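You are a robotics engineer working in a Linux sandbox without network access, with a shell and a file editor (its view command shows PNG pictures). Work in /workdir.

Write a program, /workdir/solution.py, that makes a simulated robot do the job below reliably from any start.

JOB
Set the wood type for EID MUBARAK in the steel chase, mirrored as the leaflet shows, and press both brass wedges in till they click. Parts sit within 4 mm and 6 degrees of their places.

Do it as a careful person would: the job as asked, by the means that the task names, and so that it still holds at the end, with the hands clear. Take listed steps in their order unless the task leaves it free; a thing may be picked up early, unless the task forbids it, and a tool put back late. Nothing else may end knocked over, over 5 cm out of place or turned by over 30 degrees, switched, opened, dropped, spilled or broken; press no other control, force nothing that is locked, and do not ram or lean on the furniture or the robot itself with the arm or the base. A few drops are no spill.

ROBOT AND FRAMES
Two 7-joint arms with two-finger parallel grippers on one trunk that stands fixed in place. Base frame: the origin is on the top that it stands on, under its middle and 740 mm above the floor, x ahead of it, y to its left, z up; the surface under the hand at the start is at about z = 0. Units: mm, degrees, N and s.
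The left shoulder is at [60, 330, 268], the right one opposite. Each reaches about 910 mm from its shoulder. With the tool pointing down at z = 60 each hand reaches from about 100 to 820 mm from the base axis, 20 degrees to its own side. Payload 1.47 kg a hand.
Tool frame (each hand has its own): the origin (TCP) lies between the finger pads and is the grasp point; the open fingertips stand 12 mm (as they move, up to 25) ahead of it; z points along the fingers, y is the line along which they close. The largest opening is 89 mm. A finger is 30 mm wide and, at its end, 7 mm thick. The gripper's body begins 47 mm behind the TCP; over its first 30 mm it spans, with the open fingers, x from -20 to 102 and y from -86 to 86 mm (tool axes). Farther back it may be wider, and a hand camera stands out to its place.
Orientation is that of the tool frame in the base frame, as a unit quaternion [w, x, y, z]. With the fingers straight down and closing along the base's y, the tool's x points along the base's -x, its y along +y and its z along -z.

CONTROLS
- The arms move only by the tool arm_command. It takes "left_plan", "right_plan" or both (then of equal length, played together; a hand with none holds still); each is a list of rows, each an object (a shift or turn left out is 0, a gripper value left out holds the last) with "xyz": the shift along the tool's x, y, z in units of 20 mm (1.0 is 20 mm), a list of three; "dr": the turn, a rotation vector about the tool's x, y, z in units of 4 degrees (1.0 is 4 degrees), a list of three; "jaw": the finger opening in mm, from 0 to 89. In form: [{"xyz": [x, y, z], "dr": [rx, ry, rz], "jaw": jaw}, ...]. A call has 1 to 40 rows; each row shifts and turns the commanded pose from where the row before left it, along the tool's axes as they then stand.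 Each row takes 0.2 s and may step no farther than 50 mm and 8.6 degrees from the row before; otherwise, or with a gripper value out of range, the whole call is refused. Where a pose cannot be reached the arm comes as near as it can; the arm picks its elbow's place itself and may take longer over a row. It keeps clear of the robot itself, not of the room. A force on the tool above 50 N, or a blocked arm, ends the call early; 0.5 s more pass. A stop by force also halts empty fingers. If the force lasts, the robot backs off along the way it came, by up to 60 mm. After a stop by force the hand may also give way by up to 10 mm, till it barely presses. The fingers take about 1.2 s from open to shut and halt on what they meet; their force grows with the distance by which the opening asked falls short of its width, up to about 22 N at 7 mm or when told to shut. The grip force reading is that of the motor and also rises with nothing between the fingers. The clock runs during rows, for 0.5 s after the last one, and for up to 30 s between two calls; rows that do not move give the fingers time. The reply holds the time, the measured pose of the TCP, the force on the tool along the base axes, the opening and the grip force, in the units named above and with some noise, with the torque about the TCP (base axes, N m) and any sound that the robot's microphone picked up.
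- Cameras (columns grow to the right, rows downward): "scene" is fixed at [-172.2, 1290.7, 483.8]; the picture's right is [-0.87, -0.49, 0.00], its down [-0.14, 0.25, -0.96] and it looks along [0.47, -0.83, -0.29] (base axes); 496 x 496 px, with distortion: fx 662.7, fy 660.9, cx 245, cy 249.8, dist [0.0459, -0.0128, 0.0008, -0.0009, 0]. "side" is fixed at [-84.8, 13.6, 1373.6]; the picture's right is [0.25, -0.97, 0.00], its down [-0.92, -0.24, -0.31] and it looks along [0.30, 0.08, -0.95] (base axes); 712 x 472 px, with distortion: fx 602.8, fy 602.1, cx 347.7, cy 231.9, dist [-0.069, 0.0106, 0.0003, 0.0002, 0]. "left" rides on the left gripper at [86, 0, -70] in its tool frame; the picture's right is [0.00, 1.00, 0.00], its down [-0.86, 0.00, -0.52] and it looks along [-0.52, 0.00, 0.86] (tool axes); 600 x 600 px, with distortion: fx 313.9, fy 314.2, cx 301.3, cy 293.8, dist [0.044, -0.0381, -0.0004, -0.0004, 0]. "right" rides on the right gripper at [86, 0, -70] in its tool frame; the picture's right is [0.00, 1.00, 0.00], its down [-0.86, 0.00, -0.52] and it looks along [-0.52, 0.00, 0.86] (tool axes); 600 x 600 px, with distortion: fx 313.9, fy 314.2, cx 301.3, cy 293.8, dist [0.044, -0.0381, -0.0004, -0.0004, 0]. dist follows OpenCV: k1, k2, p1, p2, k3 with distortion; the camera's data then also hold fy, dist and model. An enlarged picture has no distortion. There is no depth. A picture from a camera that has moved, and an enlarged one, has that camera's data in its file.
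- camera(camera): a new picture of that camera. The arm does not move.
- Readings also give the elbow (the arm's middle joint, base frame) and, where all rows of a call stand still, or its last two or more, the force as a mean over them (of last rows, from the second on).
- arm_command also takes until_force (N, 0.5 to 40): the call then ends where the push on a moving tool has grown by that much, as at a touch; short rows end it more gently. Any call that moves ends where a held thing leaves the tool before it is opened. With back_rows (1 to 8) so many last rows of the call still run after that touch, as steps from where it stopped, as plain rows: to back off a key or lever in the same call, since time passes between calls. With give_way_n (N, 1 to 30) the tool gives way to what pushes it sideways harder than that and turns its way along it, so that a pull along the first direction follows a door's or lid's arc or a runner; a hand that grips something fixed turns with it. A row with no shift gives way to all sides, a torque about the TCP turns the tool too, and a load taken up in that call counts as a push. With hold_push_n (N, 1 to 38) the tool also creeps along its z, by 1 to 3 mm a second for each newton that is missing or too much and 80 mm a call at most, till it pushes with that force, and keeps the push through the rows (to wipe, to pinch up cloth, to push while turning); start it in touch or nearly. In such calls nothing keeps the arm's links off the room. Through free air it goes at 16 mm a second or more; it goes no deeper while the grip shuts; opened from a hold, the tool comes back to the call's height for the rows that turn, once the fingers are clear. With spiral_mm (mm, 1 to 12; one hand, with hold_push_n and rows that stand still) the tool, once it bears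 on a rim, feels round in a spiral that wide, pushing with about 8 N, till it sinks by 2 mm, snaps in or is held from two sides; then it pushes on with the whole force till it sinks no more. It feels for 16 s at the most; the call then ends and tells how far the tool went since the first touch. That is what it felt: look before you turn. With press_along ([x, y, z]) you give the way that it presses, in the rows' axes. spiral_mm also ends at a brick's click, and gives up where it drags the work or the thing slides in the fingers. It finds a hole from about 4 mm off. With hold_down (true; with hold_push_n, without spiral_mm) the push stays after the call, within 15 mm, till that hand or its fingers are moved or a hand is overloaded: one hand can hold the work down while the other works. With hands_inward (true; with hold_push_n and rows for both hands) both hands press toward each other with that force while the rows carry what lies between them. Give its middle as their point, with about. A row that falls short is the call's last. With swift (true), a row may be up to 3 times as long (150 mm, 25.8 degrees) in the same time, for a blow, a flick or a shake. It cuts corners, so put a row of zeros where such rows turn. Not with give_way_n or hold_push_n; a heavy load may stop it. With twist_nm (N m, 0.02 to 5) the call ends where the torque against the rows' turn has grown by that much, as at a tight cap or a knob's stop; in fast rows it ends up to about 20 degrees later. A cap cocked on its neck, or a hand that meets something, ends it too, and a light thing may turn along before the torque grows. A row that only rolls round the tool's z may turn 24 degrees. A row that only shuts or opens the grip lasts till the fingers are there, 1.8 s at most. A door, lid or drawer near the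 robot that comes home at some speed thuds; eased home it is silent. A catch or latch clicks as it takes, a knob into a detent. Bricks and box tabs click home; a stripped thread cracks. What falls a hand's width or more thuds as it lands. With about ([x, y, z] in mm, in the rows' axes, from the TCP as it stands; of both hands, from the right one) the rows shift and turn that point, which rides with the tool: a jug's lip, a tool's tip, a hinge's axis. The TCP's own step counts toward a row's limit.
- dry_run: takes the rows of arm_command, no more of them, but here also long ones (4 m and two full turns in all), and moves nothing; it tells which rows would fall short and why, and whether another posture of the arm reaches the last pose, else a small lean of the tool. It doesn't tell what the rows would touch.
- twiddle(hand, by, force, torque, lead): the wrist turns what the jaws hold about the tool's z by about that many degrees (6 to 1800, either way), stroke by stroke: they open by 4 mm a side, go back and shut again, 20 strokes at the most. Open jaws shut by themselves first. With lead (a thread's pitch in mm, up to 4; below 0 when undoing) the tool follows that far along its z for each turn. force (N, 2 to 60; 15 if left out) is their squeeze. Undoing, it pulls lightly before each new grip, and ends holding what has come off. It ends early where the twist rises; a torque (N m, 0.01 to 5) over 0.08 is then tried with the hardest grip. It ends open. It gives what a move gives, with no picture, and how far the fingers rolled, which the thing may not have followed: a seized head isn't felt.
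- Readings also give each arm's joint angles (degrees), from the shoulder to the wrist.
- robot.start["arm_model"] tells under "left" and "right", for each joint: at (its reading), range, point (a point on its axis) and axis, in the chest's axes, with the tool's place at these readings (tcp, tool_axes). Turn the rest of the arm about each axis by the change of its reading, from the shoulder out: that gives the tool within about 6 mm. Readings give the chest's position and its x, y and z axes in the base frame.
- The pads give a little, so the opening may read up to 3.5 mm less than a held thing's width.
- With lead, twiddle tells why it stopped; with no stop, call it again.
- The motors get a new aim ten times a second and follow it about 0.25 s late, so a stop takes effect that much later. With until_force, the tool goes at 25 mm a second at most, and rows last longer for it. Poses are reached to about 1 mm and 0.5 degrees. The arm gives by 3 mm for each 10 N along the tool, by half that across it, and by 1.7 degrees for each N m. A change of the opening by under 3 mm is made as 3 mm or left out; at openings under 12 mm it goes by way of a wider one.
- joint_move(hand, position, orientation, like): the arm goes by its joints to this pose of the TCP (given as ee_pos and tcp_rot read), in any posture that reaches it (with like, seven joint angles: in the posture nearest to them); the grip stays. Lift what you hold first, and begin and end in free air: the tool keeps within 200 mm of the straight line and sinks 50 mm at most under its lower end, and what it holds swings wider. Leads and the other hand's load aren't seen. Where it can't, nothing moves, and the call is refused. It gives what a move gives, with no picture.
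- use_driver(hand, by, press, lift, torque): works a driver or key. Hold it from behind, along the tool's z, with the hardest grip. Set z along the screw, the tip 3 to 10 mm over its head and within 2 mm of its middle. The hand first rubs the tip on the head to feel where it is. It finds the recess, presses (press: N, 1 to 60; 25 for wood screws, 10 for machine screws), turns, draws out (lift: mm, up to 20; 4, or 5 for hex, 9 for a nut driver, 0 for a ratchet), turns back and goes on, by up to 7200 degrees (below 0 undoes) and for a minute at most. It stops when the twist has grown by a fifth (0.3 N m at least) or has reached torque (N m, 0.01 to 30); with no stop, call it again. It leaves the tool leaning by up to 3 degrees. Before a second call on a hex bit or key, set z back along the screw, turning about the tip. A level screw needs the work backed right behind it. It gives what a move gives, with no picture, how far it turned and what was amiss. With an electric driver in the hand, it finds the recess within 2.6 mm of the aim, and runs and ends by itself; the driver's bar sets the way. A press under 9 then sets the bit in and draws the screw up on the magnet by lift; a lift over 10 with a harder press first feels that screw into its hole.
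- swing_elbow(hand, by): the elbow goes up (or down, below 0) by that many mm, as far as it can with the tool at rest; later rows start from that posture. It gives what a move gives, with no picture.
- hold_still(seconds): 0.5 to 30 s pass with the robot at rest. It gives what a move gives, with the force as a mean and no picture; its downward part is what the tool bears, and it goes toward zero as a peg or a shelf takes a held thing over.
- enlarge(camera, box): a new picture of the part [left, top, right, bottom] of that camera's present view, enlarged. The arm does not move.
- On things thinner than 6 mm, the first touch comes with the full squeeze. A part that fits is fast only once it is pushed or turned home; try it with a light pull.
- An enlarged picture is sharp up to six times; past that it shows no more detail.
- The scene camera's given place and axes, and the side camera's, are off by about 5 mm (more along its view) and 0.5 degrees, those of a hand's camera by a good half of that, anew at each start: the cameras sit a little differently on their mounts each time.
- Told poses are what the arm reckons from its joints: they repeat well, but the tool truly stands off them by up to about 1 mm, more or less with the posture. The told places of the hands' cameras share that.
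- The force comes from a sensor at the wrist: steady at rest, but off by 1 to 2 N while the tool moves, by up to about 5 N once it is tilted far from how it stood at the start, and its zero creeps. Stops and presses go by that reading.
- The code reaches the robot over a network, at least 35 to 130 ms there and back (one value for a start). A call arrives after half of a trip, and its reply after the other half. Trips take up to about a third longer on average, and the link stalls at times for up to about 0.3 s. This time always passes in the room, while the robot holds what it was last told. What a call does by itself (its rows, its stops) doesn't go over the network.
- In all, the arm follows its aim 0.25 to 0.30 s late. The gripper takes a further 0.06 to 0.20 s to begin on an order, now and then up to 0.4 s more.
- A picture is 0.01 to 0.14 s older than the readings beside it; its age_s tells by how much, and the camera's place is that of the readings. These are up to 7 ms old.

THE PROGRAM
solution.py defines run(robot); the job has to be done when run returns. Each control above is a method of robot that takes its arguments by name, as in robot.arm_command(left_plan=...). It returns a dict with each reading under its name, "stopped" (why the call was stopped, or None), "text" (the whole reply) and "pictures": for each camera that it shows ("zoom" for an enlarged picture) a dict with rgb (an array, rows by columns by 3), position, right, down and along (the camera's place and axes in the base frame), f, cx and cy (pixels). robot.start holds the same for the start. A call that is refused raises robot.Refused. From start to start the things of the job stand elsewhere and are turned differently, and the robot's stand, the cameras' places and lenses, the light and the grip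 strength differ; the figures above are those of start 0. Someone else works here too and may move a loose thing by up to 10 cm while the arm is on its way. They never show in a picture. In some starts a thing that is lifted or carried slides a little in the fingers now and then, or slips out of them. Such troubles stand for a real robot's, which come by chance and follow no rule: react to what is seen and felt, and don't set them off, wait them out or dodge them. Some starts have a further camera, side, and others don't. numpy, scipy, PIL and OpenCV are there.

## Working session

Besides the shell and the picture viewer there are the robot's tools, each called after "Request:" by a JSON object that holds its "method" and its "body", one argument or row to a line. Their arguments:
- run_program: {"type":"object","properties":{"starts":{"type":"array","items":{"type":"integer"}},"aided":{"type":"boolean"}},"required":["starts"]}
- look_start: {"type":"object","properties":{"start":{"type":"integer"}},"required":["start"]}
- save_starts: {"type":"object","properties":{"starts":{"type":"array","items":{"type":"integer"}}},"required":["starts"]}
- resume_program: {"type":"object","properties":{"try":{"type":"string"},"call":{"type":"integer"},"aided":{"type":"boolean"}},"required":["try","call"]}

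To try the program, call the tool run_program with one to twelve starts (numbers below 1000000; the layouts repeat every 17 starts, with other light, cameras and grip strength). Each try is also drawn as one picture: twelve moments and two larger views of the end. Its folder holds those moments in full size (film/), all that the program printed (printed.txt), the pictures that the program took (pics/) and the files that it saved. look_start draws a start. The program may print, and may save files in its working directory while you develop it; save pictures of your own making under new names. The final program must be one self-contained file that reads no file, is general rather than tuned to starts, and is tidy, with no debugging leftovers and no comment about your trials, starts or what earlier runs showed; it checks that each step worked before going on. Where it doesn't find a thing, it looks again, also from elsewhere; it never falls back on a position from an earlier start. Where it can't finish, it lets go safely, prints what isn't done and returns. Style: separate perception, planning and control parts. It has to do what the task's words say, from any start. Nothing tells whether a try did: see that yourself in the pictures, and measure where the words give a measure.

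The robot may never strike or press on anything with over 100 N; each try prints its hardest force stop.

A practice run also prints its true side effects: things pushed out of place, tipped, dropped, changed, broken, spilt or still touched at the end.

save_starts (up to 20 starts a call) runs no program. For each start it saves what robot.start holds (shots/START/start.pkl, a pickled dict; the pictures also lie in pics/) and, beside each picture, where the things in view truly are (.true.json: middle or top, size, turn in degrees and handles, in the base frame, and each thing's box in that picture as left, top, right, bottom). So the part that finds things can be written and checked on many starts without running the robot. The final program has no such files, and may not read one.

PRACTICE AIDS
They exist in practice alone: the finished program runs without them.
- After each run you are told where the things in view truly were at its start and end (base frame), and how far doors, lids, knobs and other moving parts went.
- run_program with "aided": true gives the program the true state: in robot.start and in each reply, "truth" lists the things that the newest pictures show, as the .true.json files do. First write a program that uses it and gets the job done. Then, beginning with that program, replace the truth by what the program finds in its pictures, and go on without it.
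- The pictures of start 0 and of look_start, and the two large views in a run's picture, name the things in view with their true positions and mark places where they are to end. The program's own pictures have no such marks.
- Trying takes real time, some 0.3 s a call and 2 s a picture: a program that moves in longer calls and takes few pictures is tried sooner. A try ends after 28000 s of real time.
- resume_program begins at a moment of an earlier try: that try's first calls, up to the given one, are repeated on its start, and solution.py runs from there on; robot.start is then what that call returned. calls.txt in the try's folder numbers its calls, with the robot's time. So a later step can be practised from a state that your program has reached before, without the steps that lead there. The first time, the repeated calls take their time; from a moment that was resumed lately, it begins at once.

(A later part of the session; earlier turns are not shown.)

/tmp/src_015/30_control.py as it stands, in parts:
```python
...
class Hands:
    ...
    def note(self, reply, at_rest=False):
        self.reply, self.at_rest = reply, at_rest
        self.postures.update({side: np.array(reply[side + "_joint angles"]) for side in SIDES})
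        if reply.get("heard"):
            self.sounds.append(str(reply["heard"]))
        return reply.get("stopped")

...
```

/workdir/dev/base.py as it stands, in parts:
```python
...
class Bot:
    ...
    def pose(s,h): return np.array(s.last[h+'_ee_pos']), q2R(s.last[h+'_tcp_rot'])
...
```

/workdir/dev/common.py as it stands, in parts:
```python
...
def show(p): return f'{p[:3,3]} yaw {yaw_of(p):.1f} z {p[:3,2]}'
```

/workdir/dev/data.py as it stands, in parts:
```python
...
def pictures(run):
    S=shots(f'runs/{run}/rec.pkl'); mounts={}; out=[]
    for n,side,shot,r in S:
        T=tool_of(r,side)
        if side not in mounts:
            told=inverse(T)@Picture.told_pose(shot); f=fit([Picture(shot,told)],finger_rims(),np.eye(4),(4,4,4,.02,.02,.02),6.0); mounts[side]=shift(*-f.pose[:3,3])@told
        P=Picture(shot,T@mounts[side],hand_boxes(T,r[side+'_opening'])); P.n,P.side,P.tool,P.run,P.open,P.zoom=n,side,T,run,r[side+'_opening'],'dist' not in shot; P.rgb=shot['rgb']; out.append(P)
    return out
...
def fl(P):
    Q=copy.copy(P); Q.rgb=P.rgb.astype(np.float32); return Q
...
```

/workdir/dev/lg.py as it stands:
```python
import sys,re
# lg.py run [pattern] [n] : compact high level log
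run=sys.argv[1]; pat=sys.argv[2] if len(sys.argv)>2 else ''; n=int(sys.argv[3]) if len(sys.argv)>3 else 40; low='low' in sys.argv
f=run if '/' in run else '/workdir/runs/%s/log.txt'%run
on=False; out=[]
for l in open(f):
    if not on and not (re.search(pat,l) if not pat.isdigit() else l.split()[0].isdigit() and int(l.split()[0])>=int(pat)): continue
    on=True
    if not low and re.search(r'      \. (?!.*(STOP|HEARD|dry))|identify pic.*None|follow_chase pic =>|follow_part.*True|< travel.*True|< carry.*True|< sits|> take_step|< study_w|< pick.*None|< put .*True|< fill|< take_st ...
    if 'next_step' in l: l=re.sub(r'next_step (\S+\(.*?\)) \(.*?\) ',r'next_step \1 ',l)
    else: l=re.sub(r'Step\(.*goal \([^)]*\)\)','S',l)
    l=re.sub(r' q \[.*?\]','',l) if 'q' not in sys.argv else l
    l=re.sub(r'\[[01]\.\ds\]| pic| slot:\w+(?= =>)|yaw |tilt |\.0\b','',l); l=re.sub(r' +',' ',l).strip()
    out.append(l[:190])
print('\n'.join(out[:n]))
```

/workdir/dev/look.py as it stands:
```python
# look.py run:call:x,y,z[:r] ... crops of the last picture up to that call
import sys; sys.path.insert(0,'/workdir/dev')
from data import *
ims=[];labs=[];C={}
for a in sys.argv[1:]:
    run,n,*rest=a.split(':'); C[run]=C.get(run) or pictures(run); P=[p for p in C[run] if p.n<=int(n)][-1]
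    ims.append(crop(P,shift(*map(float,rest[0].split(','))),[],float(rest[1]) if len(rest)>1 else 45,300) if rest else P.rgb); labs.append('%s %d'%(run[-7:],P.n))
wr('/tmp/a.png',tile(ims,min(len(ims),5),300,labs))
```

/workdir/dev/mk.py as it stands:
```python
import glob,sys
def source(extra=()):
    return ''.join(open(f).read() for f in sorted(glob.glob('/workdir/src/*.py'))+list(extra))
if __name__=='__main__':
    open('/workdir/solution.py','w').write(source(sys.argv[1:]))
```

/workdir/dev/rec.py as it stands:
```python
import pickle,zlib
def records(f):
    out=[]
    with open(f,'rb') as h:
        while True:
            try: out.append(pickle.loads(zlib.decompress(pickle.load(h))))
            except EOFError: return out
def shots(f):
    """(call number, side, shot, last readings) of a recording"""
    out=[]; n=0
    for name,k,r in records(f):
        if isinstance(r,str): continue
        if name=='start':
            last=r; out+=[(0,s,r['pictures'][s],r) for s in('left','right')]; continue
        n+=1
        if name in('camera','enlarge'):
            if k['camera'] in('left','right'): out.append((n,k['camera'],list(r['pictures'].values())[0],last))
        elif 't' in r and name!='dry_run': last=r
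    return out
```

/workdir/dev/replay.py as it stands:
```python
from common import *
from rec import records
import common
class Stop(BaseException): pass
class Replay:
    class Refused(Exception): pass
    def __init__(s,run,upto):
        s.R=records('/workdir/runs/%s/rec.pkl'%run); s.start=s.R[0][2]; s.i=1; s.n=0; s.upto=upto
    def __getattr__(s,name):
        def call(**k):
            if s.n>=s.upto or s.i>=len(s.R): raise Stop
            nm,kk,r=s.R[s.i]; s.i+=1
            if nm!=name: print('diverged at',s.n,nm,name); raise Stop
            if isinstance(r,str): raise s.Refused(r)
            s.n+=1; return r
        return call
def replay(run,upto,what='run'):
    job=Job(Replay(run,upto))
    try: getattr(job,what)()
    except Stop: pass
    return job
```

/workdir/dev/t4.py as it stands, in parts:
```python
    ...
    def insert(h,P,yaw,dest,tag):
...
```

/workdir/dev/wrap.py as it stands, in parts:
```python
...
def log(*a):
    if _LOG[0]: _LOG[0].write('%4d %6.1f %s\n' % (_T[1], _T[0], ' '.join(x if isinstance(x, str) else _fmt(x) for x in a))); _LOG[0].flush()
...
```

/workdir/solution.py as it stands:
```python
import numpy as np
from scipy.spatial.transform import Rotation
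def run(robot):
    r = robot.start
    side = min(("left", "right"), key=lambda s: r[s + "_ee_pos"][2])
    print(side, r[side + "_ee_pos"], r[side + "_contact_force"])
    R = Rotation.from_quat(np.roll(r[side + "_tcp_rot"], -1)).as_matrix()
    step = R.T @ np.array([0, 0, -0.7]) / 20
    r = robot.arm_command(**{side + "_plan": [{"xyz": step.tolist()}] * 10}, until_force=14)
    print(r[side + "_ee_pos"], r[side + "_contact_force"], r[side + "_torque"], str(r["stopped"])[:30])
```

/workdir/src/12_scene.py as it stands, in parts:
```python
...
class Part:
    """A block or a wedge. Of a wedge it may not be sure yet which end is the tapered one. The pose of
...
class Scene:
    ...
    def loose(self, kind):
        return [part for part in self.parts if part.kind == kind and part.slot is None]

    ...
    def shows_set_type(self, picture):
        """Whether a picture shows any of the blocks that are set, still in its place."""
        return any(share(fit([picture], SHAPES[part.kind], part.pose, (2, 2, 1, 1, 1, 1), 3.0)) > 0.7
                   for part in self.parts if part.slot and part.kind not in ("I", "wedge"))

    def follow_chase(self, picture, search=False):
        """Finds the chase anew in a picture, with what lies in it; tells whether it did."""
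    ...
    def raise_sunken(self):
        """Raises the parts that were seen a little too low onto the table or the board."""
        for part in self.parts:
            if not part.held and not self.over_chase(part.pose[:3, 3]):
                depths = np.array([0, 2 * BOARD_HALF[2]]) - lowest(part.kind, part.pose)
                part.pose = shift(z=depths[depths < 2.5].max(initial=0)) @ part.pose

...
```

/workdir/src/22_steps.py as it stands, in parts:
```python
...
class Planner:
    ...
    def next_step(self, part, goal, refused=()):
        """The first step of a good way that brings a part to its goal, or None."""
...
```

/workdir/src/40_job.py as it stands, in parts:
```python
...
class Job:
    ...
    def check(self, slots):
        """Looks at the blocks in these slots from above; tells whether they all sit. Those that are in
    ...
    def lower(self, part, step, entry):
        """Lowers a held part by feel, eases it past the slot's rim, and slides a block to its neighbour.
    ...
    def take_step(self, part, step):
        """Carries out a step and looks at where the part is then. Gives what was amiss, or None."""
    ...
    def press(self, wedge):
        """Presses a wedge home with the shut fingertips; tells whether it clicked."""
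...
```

```bash
cd /workdir; cat > dev/st.py <<'EOF'
# state of an old run at a call, in the current code's classes
import sys,importlib.util; sys.path.insert(0,'/workdir/dev')
from data import *
from replay import Replay,Stop
def state(run,n):
    spec=importlib.util.spec_from_file_location('old','/workdir/runs/%s/solution.py'%run); old=importlib.util.module_from_spec(spec); spec.loader.exec_module(old)
    R=Replay(run,n); oj=old.Job(R)
    try: oj.run()
    except Stop: pass
    job=Job(R); S,O=job.scene,oj.scene
    S.leaflet,S.chase,S.boards,S.table_points,S.last_seen,S.bumps=O.leaflet,O.chase,O.boards,O.table_points,O.last_seen,O.bumps
    for p in O.parts:
        q=Part(p.kind,p.pose,p.sure); q.held,q.felt=p.held,p.felt; q.slot=next((SLOTS[k] for k,s in enumerate(old.SLOTS) if s is p.slot),None); S.parts.append(q)
    job.hands.note(oj.hands.reply); job.hands.aims,job.hands.mounts=oj.hands.aims,oj.hands.mounts
    return job
EOF
cat > /tmp/c2.py <<'EOF'
import sys; sys.path.insert(0,'/workdir/dev')
from st import *
if sys.argv[1]=='a':
    job=state('015_start14',184); S=job.scene; w=min(S.loose('wedge'),key=lambda p:np.linalg.norm(p.pose[:2,3]-(464,112)))
    print(show(w.pose)); 
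    for k in range(2):
        st=job.planner.next_step(w,S.chase@SLOTS[5].pose); print(st.cost,st.key,show(st.goal)); S.raise_sunken()
else:
    job=state('015_start6',306); S=job.scene; P={p.n:p for p in pictures('015_start6')}
    for n in (307,310,314): print(n,S.shows_set_type(fl(P[n])),S.follow_chase(fl(P[n]),True),show(S.chase))
EOF
(OMP_NUM_THREADS=1 python3 /tmp/c2.py a > /tmp/o_a.txt 2>&1 &) ; sleep 2; OMP_NUM_THREADS=1 python3 /tmp/c2.py b 2>&1 | tail; sleep 20; cat /tmp/o_a.txt
```

```text
307 True True [224.77  64.47  -1.14] yaw 0.2 z [0.   0.01 1.  ]
310 True True [225.15  64.15  -1.61] yaw 0.2 z [0.   0.01 1.  ]
314 True True [224.72  64.82  -1.21] yaw 0.2 z [0. 0. 1.]
[463.5  111.86   6.17] yaw -24.8 z [-0.5   0.86  0.01]
5.4644995625064 ('left', (1, 105, 1), False) [464.  112.    7.5] yaw 155.1 z [-0.26 -0.97 -0.  ]
20.31407693843903 ('left', (1, 60, 0), False) [464.  128.   10.5] yaw -99.6 z [0. 0. 1.]
```

```bash
cd /workdir; python3 dev/mk.py dev/wrap.py; python3 -c "import ast;ast.parse(open('solution.py').read())"
cat > dev/sum.sh <<'EOF'
#!/bin/bash
# sum.sh RUNPREFIX : notable events per start
for d in /workdir/runs/$1_start*; do echo "== $(basename $d) $(tail -2 $d/printed.txt | tr '\n' ' ' | cut -c1-170)"
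grep -E "< take_step.*=> [a-z]|< check.*False|< lower.*=> False|find_tumbled|< press.*False|is_fast|Traceback|> find " $d/log.txt | sed -E 's/Step\(.*\)\) /S /; s/ +/ /g; s/yaw |tilt |\[[0-9.]+s\]//g' | cut -c1-130
echo "   steps $(grep -c '< take_step' $d/log.txt) snaps $(grep -c 'HEARD snap' $d/log.txt) other sounds: $(grep -o 'HEARD.*' $d/log.txt | grep -v snap | tr '\n' ' ')"; done
EOF
chmod +x dev/sum.sh
```

```text
(no output)
```

Request:
{"method": "run_program", "body": {
  "starts": [17,18,19,20,22,24,26,27,29,31]
}}

```text
start 17: the program ran to its end; ended at 746 s after 489 calls; force stops 0; side effects: none; picture: runs/020_start17/film.png
truly, at the start (base frame, mm): steel type chase middle [264.0, 226.0, 8.0], turned 4.0 degrees; crescent type block middle [524.0, -71.0, 12.0], turned 82.0 degrees; letter e type block middle [131.0, 420.0, 12.0], turned 150.0 degrees; letter i type block middle [335.0, -202.0, 12.0], turned 22.0 degrees; letter d type block middle [315.0, 347.0, 20.0], turned -38.0 degrees; star type block middle [458.0, 395.0, 20.0], turned 93.0 degrees; letter m type block middle [406.0, -23.0, 20.0], turned -110.0 degrees; letter u type block middle [518.0, 507.0, 12.0], turned -161.0 degrees; letter b type block middle [279.0, 84.0, 12.0], turned 96.0 degrees; letter a type block middle [468.0, 93.0, 12.0], turned 140.0 degrees; letter r type block middle [444.0, 181.0, 12.0], turned -58.0 degrees; letter a type block middle [425.0, -93.0, 20.0], turned 131.0 degrees; letter k type block middle [293.0, 388.0, 20.0], turned -5.0 degrees; brass wedge middle [341.0, 527.0, 8.0], turned 80.0 degrees; brass wedge middle [458.0, 256.0, 8.0], turned 166.0 degrees; type board middle [347.0, -40.0, 4.0], turned -91.0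 degrees
truly, at the end (base frame, mm): steel type chase middle [264.0, 226.0, 8.0], turned 4.0 degrees; crescent type block middle [317.0, 258.0, 17.0], turned 4.0 degrees; letter e type block middle [291.0, 256.0, 17.0], turned 4.0 degrees; letter i type block middle [273.0, 255.0, 17.0], turned 4.0 degrees; letter d type block middle [254.0, 253.0, 17.0], turned 4.0 degrees; star type block middle [224.0, 251.0, 17.0], turned 4.0 degrees; letter m type block middle [357.0, 205.0, 17.0], turned 4.0 degrees; letter u type block middle [326.0, 202.0, 17.0], turned 4.0 degrees; letter b type block middle [300.0, 201.0, 17.0], turned 4.0 degrees; letter a type block middle [273.0, 198.0, 17.0], turned 4.0 degrees; letter r type block middle [245.0, 196.0, 17.0], turned 4.0 degrees; letter a type block middle [218.0, 194.0, 17.0], turned 4.0 degrees; letter k type block middle [189.0, 192.0, 17.0], turned 4.0 degrees; brass wedge middle [165.0, 190.0, 15.0], turned 5.0 degrees; brass wedge middle [199.0, 249.0, 15.0], turned 4.0 degrees; type board middle [354.0, 403.0, 4.0], turned -90.0 degrees
truly, parts that move: light switch rocker turns from -7 (shut) to 7 (open) degrees: 7 at the start, 7 to 7 on the way, 7 at the end
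Done: the type is set and both wedges are pressed home.
sim 746 s, real 1122 s, 476 calls

start 18: the program ran to its end; ended at 566 s after 374 calls; force stops 0; side effects: none; picture: runs/020_start18/film.png
truly, at the start (base frame, mm): steel type chase middle [329.0, 98.0, 8.0], turned -92.0 degrees; crescent type block middle [458.0, -8.0, 12.0], turned 17.0 degrees; letter e type block middle [473.0, 420.0, 16.0], turned 123.0 degrees; letter i type block middle [435.0, 181.0, 12.0], turned 121.0 degrees; letter d type block middle [193.0, 173.0, 12.0], turned -97.0 degrees; star type block middle [116.0, 138.0, 12.0], turned 154.0 degrees; letter m type block middle [338.0, -266.0, 12.0], turned -129.0 degrees; letter u type block middle [396.0, 332.0, 20.0], turned 172.0 degrees; letter b type block middle [527.0, -170.0, 12.0], turned 78.0 degrees; letter a type block middle [244.0, -182.0, 20.0], turned 93.0 degrees; letter r type block middle [263.0, 421.0, 20.0], turned 118.0 degrees; letter a type block middle [455.0, 81.0, 12.0], turned -115.0 degrees; letter k type block middle [201.0, -8.0, 12.0], turned 123.0 degrees; brass wedge middle [434.0, 278.0, 16.0], turned 65.0 degrees; brass wedge middle [492.0, 196.0, 8.0], turned 19.0 degrees; type board middle [329.0, -152.0, 4.0], turned -89.0 degrees
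truly, at the end (base frame, mm): steel type chase middle [329.0, 98.0, 8.0], turned -92.0 degrees; crescent type block middle [355.0, 42.0, 17.0], turned -92.0 degrees; letter e type block middle [356.0, 68.0, 17.0], turned -92.0 degrees; letter i type block middle [357.0, 86.0, 17.0], turned -92.0 degrees; letter d type block middle [358.0, 105.0, 17.0], turned -92.0 degrees; star type block middle [359.0, 135.0, 17.0], turned -92.0 degrees; letter m type block middle [298.0, 8.0, 17.0], turned -92.0 degrees; letter u type block middle [299.0, 39.0, 17.0], turned -92.0 degrees; letter b type block middle [300.0, 65.0, 17.0], turned -92.0 degrees; letter a type block middle [304.0, 148.0, 17.0], turned -92.0 degrees; letter r type block middle [303.0, 120.0, 17.0], turned -92.0 degrees; letter a type block middle [301.0, 92.0, 17.0], turned -92.0 degrees; letter k type block middle [304.0, 177.0, 17.0], turned -92.0 degrees; brass wedge middle [360.0, 160.0, 15.0], turned -92.0 degrees; brass wedge middle [305.0, 200.0, 15.0], turned -92.0 degrees; type board middle [329.0, -152.0, 4.0], turned -89.0 degrees
Done: the type is set and both wedges are pressed home.
sim 566 s, real 887 s, 374 calls

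start 19: the program ran to its end; ended at 724 s after 466 calls; force stops 0; side effects: none; picture: runs/020_start19/film.png
truly, at the start (base frame, mm): steel type chase middle [379.0, -12.0, 8.0], turned -103.0 degrees; crescent type block middle [170.0, -296.0, 12.0], turned -76.0 degrees; letter e type block middle [330.0, 194.0, 20.0], turned -152.0 degrees; letter i type block middle [179.0, -78.0, 12.0], turned -151.0 degrees; letter d type block middle [179.0, 144.0, 12.0], turned -167.0 degrees; star type block middle [513.0, 326.0, 12.0], turned 72.0 degrees; letter m type block middle [222.0, 21.0, 12.0], turned 71.0 degrees; letter u type block middle [148.0, 254.0, 12.0], turned -50.0 degrees; letter b type block middle [241.0, -39.0, 12.0], turned 68.0 degrees; letter a type block middle [495.0, -264.0, 16.0], turned -29.0 degrees; letter r type block middle [565.0, 249.0, 12.0], turned -156.0 degrees; letter a type block middle [126.0, -19.0, 12.0], turned -42.0 degrees; letter k type block middle [463.0, 253.0, 20.0], turned 109.0 degrees; brass wedge middle [227.0, 242.0, 16.0], turned -51.0 degrees; brass wedge middle [273.0, -310.0, 16.0], turned 166.0 degrees; type board middle [345.0, 218.0, 4.0], turned -90.0 degrees
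truly, at the end (base frame, mm): steel type chase middle [379.0, -12.0, 8.0], turned -103.0 degrees; crescent type block middle [394.0, -72.0, 17.0], turned -103.0 degrees; letter e type block middle [400.0, -46.0, 17.0], turned -103.0 degrees; letter i type block middle [404.0, -29.0, 17.0], turned 77.0 degrees; letter d type block middle [409.0, -10.0, 17.0], turned -103.0 degrees; star type block middle [415.0, 19.0, 17.0], turned -103.0 degrees; letter m type block middle [331.0, -94.0, 17.0], turned -104.0 degrees; letter u type block middle [338.0, -64.0, 17.0], turned -104.0 degrees; letter b type block middle [344.0, -38.0, 17.0], turned -104.0 degrees; letter a type block middle [363.0, 42.0, 17.0], turned -104.0 degrees; letter r type block middle [357.0, 15.0, 17.0], turned -104.0 degrees; letter a type block middle [351.0, -12.0, 17.0], turned -104.0 degrees; letter k type block middle [370.0, 71.0, 17.0], turned -104.0 degrees; brass wedge middle [421.0, 43.0, 15.0], turned -103.0 degrees; brass wedge middle [375.0, 93.0, 15.0], turned -103.0 degrees; type leaflet middle [619.0, -10.0, 133.0], turned -90.0 degrees
truly, parts that move: light switch rocker turns from -7 (shut) to 7 (open) degrees: 7 at the start, 7 to 7 on the way, 7 at the end
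Done: the type is set and both wedges are pressed home.
sim 724 s, real 1083 s, 458 calls

start 20: the program ran to its end; ended at 729 s after 492 calls; force stops 0; side effects: none; picture: runs/020_start20/film.png
truly, at the start (base frame, mm): steel type chase middle [330.0, 1.0, 8.0], turned -88.0 degrees; crescent type block middle [185.0, 8.0, 12.0], turned 84.0 degrees; letter e type block middle [429.0, 318.0, 20.0], turned 48.0 degrees; letter i type block middle [468.0, -187.0, 12.0], turned 176.0 degrees; letter d type block middle [150.0, 79.0, 12.0], turned 171.0 degrees; star type block middle [207.0, 133.0, 12.0], turned 124.0 degrees; letter m type block middle [375.0, -372.0, 12.0], turned -25.0 degrees; letter u type block middle [135.0, 266.0, 12.0], turned 58.0 degrees; letter b type block middle [380.0, -293.0, 20.0], turned -42.0 degrees; letter a type block middle [281.0, -199.0, 20.0], turned -38.0 degrees; letter r type block middle [439.0, 89.0, 12.0], turned -173.0 degrees; letter a type block middle [306.0, -292.0, 20.0], turned 84.0 degrees; letter k type block middle [452.0, 262.0, 20.0], turned -167.0 degrees; brass wedge middle [212.0, -62.0, 8.0], turned 21.0 degrees; brass wedge middle [459.0, -53.0, 8.0], turned -93.0 degrees; type leaflet middle [619.0, -10.0, 133.0], turned -90.0 degrees
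truly, at the end (base frame, mm): steel type chase middle [330.0, 1.0, 8.0], turned -88.0 degrees; crescent type block middle [360.0, -54.0, 17.0], turned -88.0 degrees; letter e type block middle [359.0, -27.0, 17.0], turned -88.0 degrees; letter i type block middle [358.0, -10.0, 17.0], turned -88.0 degrees; letter d type block middle [358.0, 10.0, 17.0], turned -88.0 degrees; star type block middle [357.0, 40.0, 17.0], turned -88.0 degrees; letter m type block middle [305.0, -92.0, 17.0], turned -88.0 degrees; letter u type block middle [304.0, -60.0, 17.0], turned -88.0 degrees; letter b type block middle [304.0, -34.0, 17.0], turned -88.0 degrees; letter a type block middle [302.0, -7.0, 17.0], turned -88.0 degrees; letter r type block middle [302.0, 21.0, 17.0], turned -89.0 degrees; letter a type block middle [300.0, 49.0, 17.0], turned -88.0 degrees; letter k type block middle [300.0, 78.0, 17.0], turned -88.0 degrees; brass wedge middle [356.0, 64.0, 15.0], turned -88.0 degrees; brass wedge middle [299.0, 101.0, 15.0], turned -88.0 degrees; type board middle [343.0, 261.0, 4.0], turned -91.0 degrees
Done: the type is set and both wedges are pressed home.
sim 729 s, real 1101 s, 492 calls

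start 22: the program ran to its end; ended at 921 s after 592 calls; force stops 0; side effects: none; picture: runs/020_start22/film.png
truly, at the start (base frame, mm): steel type chase middle [199.0, 143.0, 8.0], turned -88.0 degrees; crescent type block middle [324.0, -44.0, 20.0], turned 74.0 degrees; letter e type block middle [353.0, 120.0, 12.0], turned 90.0 degrees; letter i type block middle [150.0, -173.0, 12.0], turned -113.0 degrees; letter d type block middle [383.0, 323.0, 20.0], turned 14.0 degrees; star type block middle [375.0, 444.0, 18.0], turned 56.0 degrees; letter m type block middle [139.0, -38.0, 12.0], turned -147.0 degrees; letter u type block middle [84.0, 442.0, 12.0], turned 39.0 degrees; letter b type block middle [377.0, -197.0, 12.0], turned 15.0 degrees; letter a type block middle [397.0, 59.0, 12.0], turned 57.0 degrees; letter r type block middle [318.0, 243.0, 12.0], turned -11.0 degrees; letter a type block middle [193.0, -100.0, 20.0], turned 109.0 degrees; letter k type block middle [365.0, 187.0, 12.0], turned -87.0 degrees; brass wedge middle [303.0, 492.0, 8.0], turned 160.0 degrees; brass wedge middle [328.0, 34.0, 8.0], turned -168.0 degrees; type board middle [295.0, 368.0, 4.0], turned -90.0 degrees
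truly, at the end (base frame, mm): steel type chase middle [199.0, 143.0, 8.0], turned -88.0 degrees; crescent type block middle [230.0, 89.0, 17.0], turned -88.0 degrees; letter e type block middle [229.0, 115.0, 17.0], turned -88.0 degrees; letter i type block middle [228.0, 133.0, 17.0], turned 92.0 degrees; letter d type block middle [227.0, 152.0, 17.0], turned -88.0 degrees; star type block middle [226.0, 182.0, 17.0], turned -88.0 degrees; letter m type block middle [175.0, 50.0, 17.0], turned -88.0 degrees; letter u type block middle [174.0, 82.0, 17.0], turned -88.0 degrees; letter b type block middle [173.0, 107.0, 17.0], turned -88.0 degrees; letter a type block middle [172.0, 135.0, 17.0], turned -88.0 degrees; letter r type block middle [171.0, 162.0, 17.0], turned -88.0 degrees; letter a type block middle [169.0, 190.0, 17.0], turned -88.0 degrees; letter k type block middle [168.0, 219.0, 17.0], turned -88.0 degrees; brass wedge middle [167.0, 242.0, 15.0], turned -88.0 degrees; brass wedge middle [225.0, 207.0, 15.0], turned 92.0 degrees; type board middle [295.0, -88.0, 4.0], turned -90.0 degrees
Done: the type is set and both wedges are pressed home.
sim 921 s, real 1314 s, 585 calls

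start 24: the program ran to its end; ended at 384 s after 307 calls; force stops 0; side effects: none; picture: runs/020_start24/film.png
truly, at the start (base frame, mm): steel type chase middle [345.0, -10.0, 8.0], turned -90.0 degrees; crescent type block middle [156.0, -81.0, 12.0], turned -58.0 degrees; letter e type block middle [452.0, 207.0, 20.0], turned 1.0 degrees; letter i type block middle [434.0, -180.0, 20.0], turned 92.0 degrees; letter d type block middle [214.0, 339.0, 12.0], turned -162.0 degrees; star type block middle [234.0, 23.0, 12.0], turned -3.0 degrees; letter m type block middle [228.0, 109.0, 12.0], turned -124.0 degrees; letter u type block middle [239.0, 216.0, 18.0], turned 28.0 degrees; letter b type block middle [148.0, -239.0, 12.0], turned 83.0 degrees; letter a type block middle [473.0, 49.0, 12.0], turned 83.0 degrees; letter r type block middle [467.0, 106.0, 12.0], turned -114.0 degrees; letter a type block middle [419.0, -345.0, 12.0], turned 80.0 degrees; letter k type block middle [483.0, 280.0, 20.0], turned 68.0 degrees; brass wedge middle [164.0, 242.0, 8.0], turned 150.0 degrees; brass wedge middle [230.0, -75.0, 8.0], turned 93.0 degrees; type board middle [377.0, 239.0, 4.0], turned -90.0 degrees
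truly, at the end (base frame, mm): steel type chase middle [345.0, -10.0, 8.0], turned -90.0 degrees; crescent type block middle [373.0, -64.0, 17.0], turned -90.0 degrees; letter e type block middle [373.0, -36.0, 17.0], turned -90.0 degrees; letter i type block middle [399.0, -117.0, 32.0], turned -156.0 degrees; letter d type block middle [214.0, 339.0, 12.0], turned -162.0 degrees; star type block middle [234.0, 23.0, 12.0], turned -3.0 degrees; letter m type block middle [228.0, 109.0, 12.0], turned -124.0 degrees; letter u type block middle [239.0, 216.0, 18.0], turned 28.0 degrees; letter b type block middle [148.0, -239.0, 12.0], turned 83.0 degrees; letter a type block middle [473.0, 49.0, 12.0], turned 83.0 degrees; letter r type block middle [467.0, 106.0, 12.0], turned -114.0 degrees; letter a type block middle [419.0, -345.0, 12.0], turned 80.0 degrees; letter k type block middle [483.0, 280.0, 20.0], turned 68.0 degrees; brass wedge middle [164.0, 242.0, 8.0], turned 150.0 degrees; brass wedge middle [230.0, -75.0, 8.0], turned 93.0 degrees; type board middle [377.0, 239.0, 4.0], turned -90.0 degrees
Not finished: the I was not found (not in its place: E, I, D, star, wedge, M, U, B, A, R, A, K, wedge; wedges pressed home: 0 of 2).
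sim 382 s, real 699 s, 300 calls

start 26: the program ran to its end; ended at 754 s after 499 calls; force stops 0; side effects: none; picture: runs/020_start26/film.png
truly, at the start (base frame, mm): steel type chase middle [324.0, 94.0, 8.0], turned -88.0 degrees; crescent type block middle [155.0, 41.0, 12.0], turned -95.0 degrees; letter e type block middle [443.0, 130.0, 12.0], turned 133.0 degrees; letter i type block middle [205.0, 22.0, 12.0], turned 44.0 degrees; letter d type block middle [305.0, 302.0, 20.0], turned -170.0 degrees; star type block middle [382.0, 436.0, 12.0], turned 66.0 degrees; letter m type block middle [458.0, -263.0, 12.0], turned 63.0 degrees; letter u type block middle [164.0, 280.0, 12.0], turned 156.0 degrees; letter b type block middle [113.0, -172.0, 12.0], turned -91.0 degrees; letter a type block middle [272.0, -148.0, 20.0], turned -104.0 degrees; letter r type block middle [203.0, 148.0, 12.0], turned -155.0 degrees; letter a type block middle [136.0, 115.0, 12.0], turned 47.0 degrees; letter k type block middle [187.0, 444.0, 12.0], turned -167.0 degrees; brass wedge middle [489.0, 315.0, 12.0], turned 0.0 degrees; brass wedge middle [275.0, -71.0, 16.0], turned -89.0 degrees; type board middle [345.0, 318.0, 4.0], turned -90.0 degrees
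truly, at the end (base frame, mm): steel type chase middle [324.0, 94.0, 8.0], turned -88.0 degrees; crescent type block middle [354.0, 40.0, 17.0], turned -88.0 degrees; letter e type block middle [353.0, 66.0, 17.0], turned -88.0 degrees; letter i type block middle [353.0, 84.0, 17.0], turned -88.0 degrees; letter d type block middle [351.0, 103.0, 17.0], turned -88.0 degrees; star type block middle [350.0, 133.0, 17.0], turned -88.0 degrees; letter m type block middle [300.0, 1.0, 17.0], turned -88.0 degrees; letter u type block middle [299.0, 33.0, 17.0], turned -88.0 degrees; letter b type block middle [297.0, 59.0, 17.0], turned -88.0 degrees; letter a type block middle [294.0, 141.0, 17.0], turned -88.0 degrees; letter r type block middle [295.0, 113.0, 17.0], turned -88.0 degrees; letter a type block middle [296.0, 86.0, 17.0], turned -88.0 degrees; letter k type block middle [292.0, 170.0, 17.0], turned -88.0 degrees; brass wedge middle [349.0, 158.0, 15.0], turned -87.0 degrees; brass wedge middle [292.0, 194.0, 15.0], turned -88.0 degrees; type board middle [309.0, -122.0, 4.0], turned -90.0 degrees
Done: the type is set and both wedges are pressed home.
sim 754 s, real 1147 s, 495 calls

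start 27: the program ran to its end; ended at 603 s after 488 calls; force stops 0; side effects: none; picture: runs/020_start27/film.png
truly, at the start (base frame, mm): steel type chase middle [355.0, 2.0, 8.0], turned -88.0 degrees; crescent type block middle [472.0, -388.0, 12.0], turned -41.0 degrees; letter e type block middle [462.0, 243.0, 20.0], turned 152.0 degrees; letter i type block middle [395.0, -334.0, 12.0], turned 103.0 degrees; letter d type block middle [161.0, 80.0, 12.0], turned 100.0 degrees; star type block middle [130.0, 141.0, 12.0], turned -138.0 degrees; letter m type block middle [144.0, 8.0, 12.0], turned 109.0 degrees; letter u type block middle [236.0, 49.0, 12.0], turned -98.0 degrees; letter b type block middle [112.0, -71.0, 12.0], turned -169.0 degrees; letter a type block middle [209.0, -38.0, 12.0], turned -111.0 degrees; letter r type block middle [305.0, 320.0, 12.0], turned 155.0 degrees; letter a type block middle [232.0, -100.0, 12.0], turned 4.0 degrees; letter k type block middle [158.0, 249.0, 12.0], turned 57.0 degrees; brass wedge middle [414.0, 298.0, 10.0], turned 92.0 degrees; brass wedge middle [401.0, -192.0, 16.0], turned 43.0 degrees; type board middle [345.0, -238.0, 4.0], turned -90.0 degrees
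truly, at the end (base frame, mm): steel type chase middle [355.0, 2.0, 8.0], turned -88.0 degrees; crescent type block middle [384.0, -52.0, 17.0], turned -88.0 degrees; letter e type block middle [383.0, -26.0, 17.0], turned -88.0 degrees; letter i type block middle [383.0, -8.0, 17.0], turned -88.0 degrees; letter d type block middle [382.0, 11.0, 17.0], turned -88.0 degrees; star type block middle [381.0, 41.0, 17.0], turned -88.0 degrees; letter m type block middle [330.0, -90.0, 17.0], turned -88.0 degrees; letter u type block middle [329.0, -59.0, 17.0], turned -88.0 degrees; letter b type block middle [328.0, -33.0, 17.0], turned -88.0 degrees; letter a type block middle [327.0, -6.0, 17.0], turned -88.0 degrees; letter r type block middle [326.0, 22.0, 17.0], turned -88.0 degrees; letter a type block middle [325.0, 49.0, 17.0], turned -88.0 degrees; letter k type block middle [324.0, 78.0, 17.0], turned -88.0 degrees; brass wedge middle [323.0, 102.0, 15.0], turned -88.0 degrees; brass wedge middle [380.0, 66.0, 15.0], turned -88.0 degrees; type leaflet middle [607.0, 20.0, 133.0], turned -87.0 degrees
truly, parts that move: light switch rocker turns from -7 (shut) to 7 (open) degrees: 7 at the start, 7 to 7 on the way, 7 at the end
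Done: the type is set and both wedges are pressed home.
sim 603 s, real 921 s, 447 calls

start 29: the program ran to its end; ended at 643 s after 476 calls; force stops 0; side effects: none; picture: runs/020_start29/film.png
truly, at the start (base frame, mm): steel type chase middle [504.0, 412.0, 8.0], turned -44.0 degrees; crescent type block middle [266.0, 54.0, 12.0], turned -76.0 degrees; letter e type block middle [693.0, 633.0, 12.0], turned 89.0 degrees; letter i type block middle [625.0, 247.0, 12.0], turned -155.0 degrees; letter d type block middle [668.0, 295.0, 12.0], turned -119.0 degrees; star type block middle [608.0, 461.0, 20.0], turned 11.0 degrees; letter m type block middle [526.0, 225.0, 12.0], turned -119.0 degrees; letter u type block middle [324.0, 382.0, 12.0], turned -12.0 degrees; letter b type block middle [436.0, 95.0, 20.0], turned -15.0 degrees; letter a type block middle [234.0, 431.0, 12.0], turned -9.0 degrees; letter r type block middle [569.0, 172.0, 12.0], turned 89.0 degrees; letter a type block middle [434.0, 265.0, 12.0], turned -134.0 degrees; letter k type block middle [453.0, 628.0, 12.0], turned -141.0 degrees; brass wedge middle [640.0, 661.0, 8.0], turned 88.0 degrees; brass wedge middle [323.0, 220.0, 16.0], turned 111.0 degrees; type board middle [377.0, 138.0, 4.0], turned -139.0 degrees
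truly, at the end (base frame, mm): steel type chase middle [504.0, 412.0, 8.0], turned -44.0 degrees; crescent type block middle [563.0, 394.0, 17.0], turned -44.0 degrees; letter e type block middle [545.0, 412.0, 17.0], turned -44.0 degrees; letter i type block middle [532.0, 425.0, 17.0], turned 136.0 degrees; letter d type block middle [518.0, 438.0, 17.0], turned -44.0 degrees; star type block middle [497.0, 459.0, 17.0], turned -44.0 degrees; letter m type block middle [550.0, 328.0, 17.0], turned -44.0 degrees; letter u type block middle [528.0, 350.0, 17.0], turned -44.0 degrees; letter b type block middle [509.0, 369.0, 17.0], turned -44.0 degrees; letter a type block middle [450.0, 426.0, 17.0], turned -44.0 degrees; letter r type block middle [470.0, 407.0, 17.0], turned -44.0 degrees; letter a type block middle [490.0, 388.0, 17.0], turned -44.0 degrees; letter k type block middle [429.0, 447.0, 17.0], turned -44.0 degrees; brass wedge middle [479.0, 476.0, 15.0], turned -44.0 degrees; brass wedge middle [412.0, 463.0, 15.0], turned -44.0 degrees; type board middle [377.0, 138.0, 4.0], turned -139.0 degrees
Done: the type is set and both wedges are pressed home.
sim 643 s, real 1020 s, 476 calls

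start 31: the program ran to its end; ended at 638 s after 419 calls; force stops 0; side effects: none; picture: runs/020_start31/film.png
truly, at the start (base frame, mm): steel type chase middle [328.0, 182.0, 8.0], turned -90.0 degrees; crescent type block middle [216.0, 81.0, 12.0], turned -170.0 degrees; letter e type block middle [141.0, 508.0, 12.0], turned 95.0 degrees; letter i type block middle [396.0, -88.0, 20.0], turned 96.0 degrees; letter d type block middle [445.0, 285.0, 12.0], turned 136.0 degrees; star type block middle [531.0, 528.0, 12.0], turned -33.0 degrees; letter m type block middle [135.0, -136.0, 12.0], turned 176.0 degrees; letter u type block middle [193.0, 147.0, 12.0], turned 26.0 degrees; letter b type block middle [240.0, -5.0, 20.0], turned -163.0 degrees; letter a type block middle [305.0, -126.0, 15.0], turned -106.0 degrees; letter r type block middle [350.0, 446.0, 20.0], turned -10.0 degrees; letter a type block middle [321.0, -182.0, 12.0], turned 164.0 degrees; letter k type block middle [153.0, 227.0, 12.0], turned 124.0 degrees; brass wedge middle [534.0, 442.0, 8.0], turned 4.0 degrees; brass wedge middle [444.0, 91.0, 8.0], turned -150.0 degrees; type board middle [345.0, -38.0, 4.0], turned -90.0 degrees
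truly, at the end (base frame, mm): steel type chase middle [328.0, 182.0, 8.0], turned -90.0 degrees; crescent type block middle [356.0, 126.0, 17.0], turned -90.0 degrees; letter e type block middle [356.0, 153.0, 17.0], turned -90.0 degrees; letter i type block middle [356.0, 170.0, 17.0], turned -90.0 degrees; letter d type block middle [356.0, 190.0, 17.0], turned -90.0 degrees; star type block middle [356.0, 219.0, 17.0], turned -90.0 degrees; letter m type block middle [300.0, 90.0, 17.0], turned -90.0 degrees; letter u type block middle [300.0, 122.0, 17.0], turned -90.0 degrees; letter b type block middle [300.0, 148.0, 17.0], turned -90.0 degrees; letter a type block middle [301.0, 175.0, 17.0], turned -90.0 degrees; letter r type block middle [301.0, 202.0, 17.0], turned -90.0 degrees; letter a type block middle [300.0, 230.0, 17.0], turned -90.0 degrees; letter k type block middle [301.0, 259.0, 17.0], turned -90.0 degrees; brass wedge middle [301.0, 283.0, 15.0], turned -90.0 degrees; brass wedge middle [356.0, 244.0, 15.0], turned -90.0 degrees; type board middle [345.0, -38.0, 4.0], turned -90.0 degrees
Done: the type is set and both wedges are pressed home.
sim 638 s, real 987 s, 419 calls
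```

```bash
cd /workdir; dev/sum.sh 020
```

```text
== 020_start17 Done: the type is set and both wedges are pressed home. sim 746 s, real 1122 s, 476 calls 
 36 47.1 > find fn the chase
 220 346.3 < press wedge(199.4 248.5 16.0 4.0 0.3) => False  
 220 346.3 > is_fast wedge(199.4 248.5 16.0 4.0 0.3)
 237 369.4 < is_fast wedge?(368.6 96.0 10.2 4.2 0.7) => False  
 325 508.2 < lower B(294.6 199.0 53.4 4.3 0.2) S (288.6 199.3 42.6 4.4 174.6) => False  
   steps 20 snaps 2 other sounds: 
== 020_start18 Done: the type is set and both wedges are pressed home. sim 566 s, real 887 s, 374 calls 
 30 36.8 > find fn the chase
   steps 17 snaps 2 other sounds: 
== 020_start19 Done: the type is set and both wedges are pressed home. sim 724 s, real 1083 s, 458 calls 
 34 44.6 > find fn the chase
 54 76.2 < take_step crescent(170.2 -296.7 11.5 -75.4 0.0) S => unreachable  
 204 333.0 < take_step wedge(174.7 -112.4 46.7 -180.0 50.0) S => lost  
 387 612.9 < take_step K(442.8 219.4 60.8 137.8 0.3) S => lost  
   steps 22 snaps 2 other sounds: 
== 020_start20 Done: the type is set and both wedges are pressed home. sim 729 s, real 1101 s, 492 calls 
 37 44.3 > find fn the chase
 67 92.5 < take_step E(430.0 317.4 19.6 47.5 0.0) S => missed  
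 70 95.2 < take_step E(430.0 317.4 19.6 47.5 0.0) S => elsewhere  
 251 345.6 < take_step wedge(184.8 51.6 52.3 -15.6 7.1) S => lost  
   steps 25 snaps 2 other sounds: 
== 020_start22 Done: the type is set and both wedges are pressed home. sim 921 s, real 1314 s, 585 calls 
 25 29.7 > find fn the chase
 46 65.8 < take_step E(353.1 121.1 11.7 89.7 0.0) S => elsewhere  
 75 111.8 < take_step I(149.8 -171.3 11.5 67.1 0.0) S => unreachable  
 84 130.1 < take_step I(150.1 -172.2 11.5 67.3 0.0) S => missed  
 87 132.7 < take_step I(150.1 -172.2 11.5 67.3 0.0) S => elsewhere  
 170 284.7 < check list5 => False  
 237 385.1 < take_step wedge(320.2 32.4 10.2 -87.6 0.1) S => unreachable  
 237 385.1 < take_step wedge(320.2 32.4 10.2 -87.6 0.1) S => unreachable  
 237 385.1 < take_step wedge(320.2 32.4 10.2 -87.6 0.1) S => unreachable  
 237 385.1 < take_step wedge(320.2 32.4 10.2 -87.6 0.1) S => unreachable  
 270 431.9 < lower wedge(320.3 47.9 54.5 -87.1 0.1) S (320.6 48.0 38.6 2.9 179.6) => False  
 274 435.7 < take_step wedge(320.3 47.9 54.5 -87.1 0.1) S => lost  
 417 657.0 < lower R(174.1 168.6 60.3 -88.0 0.9) S (172.8 165.9 46.1 -87.5 152.6) => False  
 426 670.3 < lower R(173.3 168.3 60.2 -88.2 0.8) S (173.4 167.7 45.1 -89.6 155.4) => False  
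 435 684.0 < lower R(173.9 169.9 60.4 -88.0 0.6) S (173.7 169.8 46.3 -89.0 157.4) => False  
 444 698.8 < lower R(170.8 165.4 60.3 -88.0 0.5) S (172.9 167.3 45.5 -90.6 159.3) => False  
 453 712.2 < lower R(174.9 170.6 60.4 -88.0 1.6) S (172.8 173.3 44.1 -90.2 165.3) => False  
 459 718.7 < lower R(173.8 166.7 60.3 -88.5 0.7) S (175.0 172.1 43.2 -90.2 169.2) => False  
 466 728.8 < take_step R(417.7 32.5 13.9 -90.4 0.2) S => unreachable  
   steps 31 snaps 2 other sounds: 
== 020_start24 Not finished: the I was not found (not in its place: E, I, D, star, wedge, M, U, B, A, R, A, K, wedge; wedges pressed home: 0 of 2). sim 382 s, real 699 s, 300 calls 
 53 58.0 > find fn the chase
 86 103.8 < take_step E(378.1 -19.4 60.8 -84.4 0.5) S => lost  
 142 179.7 > find fn the I None
 175 220.3 < take_step I(383.5 -67.6 60.3 -144.6 0.3) S => lost  
 178 223.3 < find_tumbled pic I [383.5, -67.6, 60.3] 108 => None  
 181 231.0 < find_tumbled pic I [383.5, -67.6, 60.3] 108 => None  
 184 238.7 < find_tumbled pic I [383.5, -67.6, 60.3] 108 => None  
 187 246.5 < find_tumbled pic I [383.5, -67.6, 60.3] 108 => None  
 187 246.5 > find fn the I [383.5, -67.6, 60.3]
   steps 6 snaps 0 other sounds: 
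== 020_start26 Done: the type is set and both wedges are pressed home. sim 754 s, real 1147 s, 495 calls 
 30 34.6 > find fn the chase
 33 40.0 < take_step crescent(153.9 40.9 11.6 -95.2 0.0) S => elsewhere  
 47 59.2 < lower crescent(353.0 41.8 59.7 -87.8 0.4) S (353.6 52.2 41.9 -87.7 179.3) => False  
 51 62.6 < take_step crescent(353.0 41.8 59.7 -87.8 0.4) S => lost  
 102 128.7 < take_step I(239.1 34.1 60.4 16.8 0.4) S => lost  
 289 424.4 < take_step A(136.2 114.4 60.5 47.2 0.0) S => lost  
 321 465.9 < take_step R(261.0 127.3 60.0 -111.8 0.2) S => lost  
 324 468.9 < find_tumbled pic R [261.0, 127.3, 60.0] 108 => None  
 327 474.9 < find_tumbled pic R [261.0, 127.3, 60.0] 108 => None  
 330 482.4 < find_tumbled pic R [261.0, 127.3, 60.0] 108 => None  
 333 488.8 < find_tumbled pic R [261.0, 127.3, 60.0] 108 => None  
 336 496.4 < find_tumbled pic R [261.0, 127.3, 60.0] 108 => None  
 339 507.0 < find_tumbled pic R [261.0, 127.3, 60.0] 108 => None  
 339 507.0 < take_step R(226.2 107.7 12.6 26.3 90.0) S => unreachable  
 339 507.0 < take_step R(226.2 107.7 12.6 26.3 90.0) S => unreachable  
   steps 26 snaps 2 other sounds: 
== 020_start27 Done: the type is set and both wedges are pressed home. sim 603 s, real 921 s, 447 calls 
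 103 97.1 > find fn the chase
 214 257.7 < take_step wedge(464.6 -384.0 7.4 -90.9 90.6) S => unreachable  
 265 342.2 < take_step M(142.9 6.1 11.6 108.5 0.0) S => unreachable  
   steps 18 snaps 2 other sounds: 
== 020_start29 Done: the type is set and both wedges are pressed home. sim 643 s, real 1020 s, 476 calls 
 24 27.6 > find fn the chase
   steps 24 snaps 2 other sounds: 
== 020_start31 Done: the type is set and both wedges are pressed home. sim 638 s, real 987 s, 419 calls 
 35 41.9 > find fn the chase
 389 596.0 < lower wedge(301.1 281.6 58.9 -90.1 0.3) S (301.0 283.2 43.0 89.7 164.3) => False  
 395 602.0 < lower wedge(300.6 281.2 58.9 -90.0 0.3) S (301.4 282.8 43.8 89.7 163.1) => False  
   steps 18 snaps 2 other sounds: 
```

```bash
cd /workdir; python3 dev/lg.py 020_start24 "fill slot:I" 60 | cut -c1-190
```

```text
142 179.7 > fill slot:I
142 179.7 > find_parts I
142 179.7 > find fn the I None
142 179.7 > search arr(160, 230) fn 330
161 200.4 < identify False [436, -176, 26] => I(434.7 -179 19.5 91.5 0)
161 200.4 < search arr(160, 230) fn 330 => True [5.7s]
161 200.4 < find fn the I None => None [5.7s]
161 200.4 < find_parts I => None [5.7s]
161 200.4 < misfit I(434.7 -179 19.5 91.5 0) => [[159.5, 60.8, 2.2] 1.81]
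161 200.4 < next_step I(434.7 -179 19.5 91.5 0) [] => Step(9 left (1, 0, 0) final=True g=[-12. 0. 26.4] open 47 goal (374.7 -19.1 17.2 -90.3 0))
171 216.3 . arm left n=23 [393.2, -60.5, 86.7] o=24 F [0, 0.4, 0] STOP stopped in row 17 (left hand): the held thing left the tool; the commanded pose is now the measured one
171 216.3 < carry left I(383.5 -67.6 60.3 -144.6 0.3) (374.8 -3.6 87.6 89.7 180) (374.8 -3.6 43.6 89.7 180) => False
171 216.3 > put_aside I(383.5 -67.6 60.3 -144.6 0.3) S
171 216.3 < put_aside I(383.5 -67.6 60.3 -144.6 0.3) S => None
171 216.3 < forget I(383.5 -67.6 60.3 -144.6 0.3) => None
175 220.3 < misfit crescent(372.4 -64.8 17 -90.2 0.5) => [[-0.4, -0.3, 0.5] 0.54]
175 220.3 < misfit E(373.3 -36.5 17.5 -90 0.1) => [[-1.9, 0.5, 1.1] 0.21]
175 220.3 < take_step I(383.5 -67.6 60.3 -144.6 0.3) S => lost
175 220.3 > find_parts I
178 223.3 < misfit crescent(372.7 -64.9 17.2 -90.1 0.1) => [[-0.5, -0.4, 0.4] 0.39]
178 223.3 < misfit E(373.8 -36.2 17.9 -90.1 0) => [[-2.4, 0.5, 1.1] 0.46]
178 223.3 < find_tumbled I [383.5, -67.6, 60.3] 108 => None [4.0s]
181 231 < misfit crescent(372.7 -63.9 17.2 -89.8 0.1) => [[-0.3, -0.5, 0.3] 0.49]
181 231 < find_tumbled I [383.5, -67.6, 60.3] 108 => None [3.7s]
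184 238.7 < misfit crescent(373.8 -63.8 16.4 -90.1 0.4) => [[-0.7, 0.2, 0.4] 0.47]
184 238.7 < find_tumbled I [383.5, -67.6, 60.3] 108 => None [3.5s]
187 246.5 < misfit crescent(373.6 -65.3 16.9 -89.9 0.6) => [[-0.7, 0.2, 0.5] 0.70]
187 246.5 < find_tumbled I [383.5, -67.6, 60.3] 108 => None [2.4s]
187 246.5 > find fn the I [383.5, -67.6, 60.3]
187 246.5 > search arr(160, 230) fn 260
196 257.3 < misfit crescent(373.4 -64 16.1 -89.9 0.1) => [[-0.8, -0.4, 0.4] 0.36]
202 262 < search arr(160, 230) fn 260 => False [4.0s]
202 262 > search arr(160, 230) fn 330
234 299.2 < search arr(160, 230) fn 330 => False [9.3s]
234 299.2 > search arr(160, 230) fn 250
243 309.5 < misfit crescent(373.2 -63.4 16.5 -90 0.2) => [[-1.2, -0.3, 0.4] 0.20]
244 309.5 < misfit crescent(373.2 -63.2 16.3 -90 0.2) => [[-1.1, -0.3, 0.4] 0.27]
265 332.6 REFUSED joint_move it found no way there; nothing moved
266 336.2 REFUSED joint_move it found no way there; nothing moved
267 337.5 REFUSED joint_move it found no way there; nothing moved
300 382.5 < search arr(160, 230) fn 250 => False [15.0s]
```

```bash
cd /workdir; python3 dev/look.py 020_start24:175:399,-117,32:60 020_start24:178:399,-117,32:60 020_start24:181:399,-117,32:60 020_start24:184:399,-117,32:60 020_start24:187:399,-117,32:60 020_start26:321:226,108,13:60 020_start26:324:226,108,13:60 020_start26:327:226,108,13:60 020_start26:330:226,108,13:60 020_start26:333:226,108,13:60 020_start26:336:226,108,13:60 020_start26:339:226,108,13:60 020_start24:196:399,-117,32:60 020_start24:243:399,-117,32:60 020_start24:244:399,-117,32:60
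```

```text
(no output)
```

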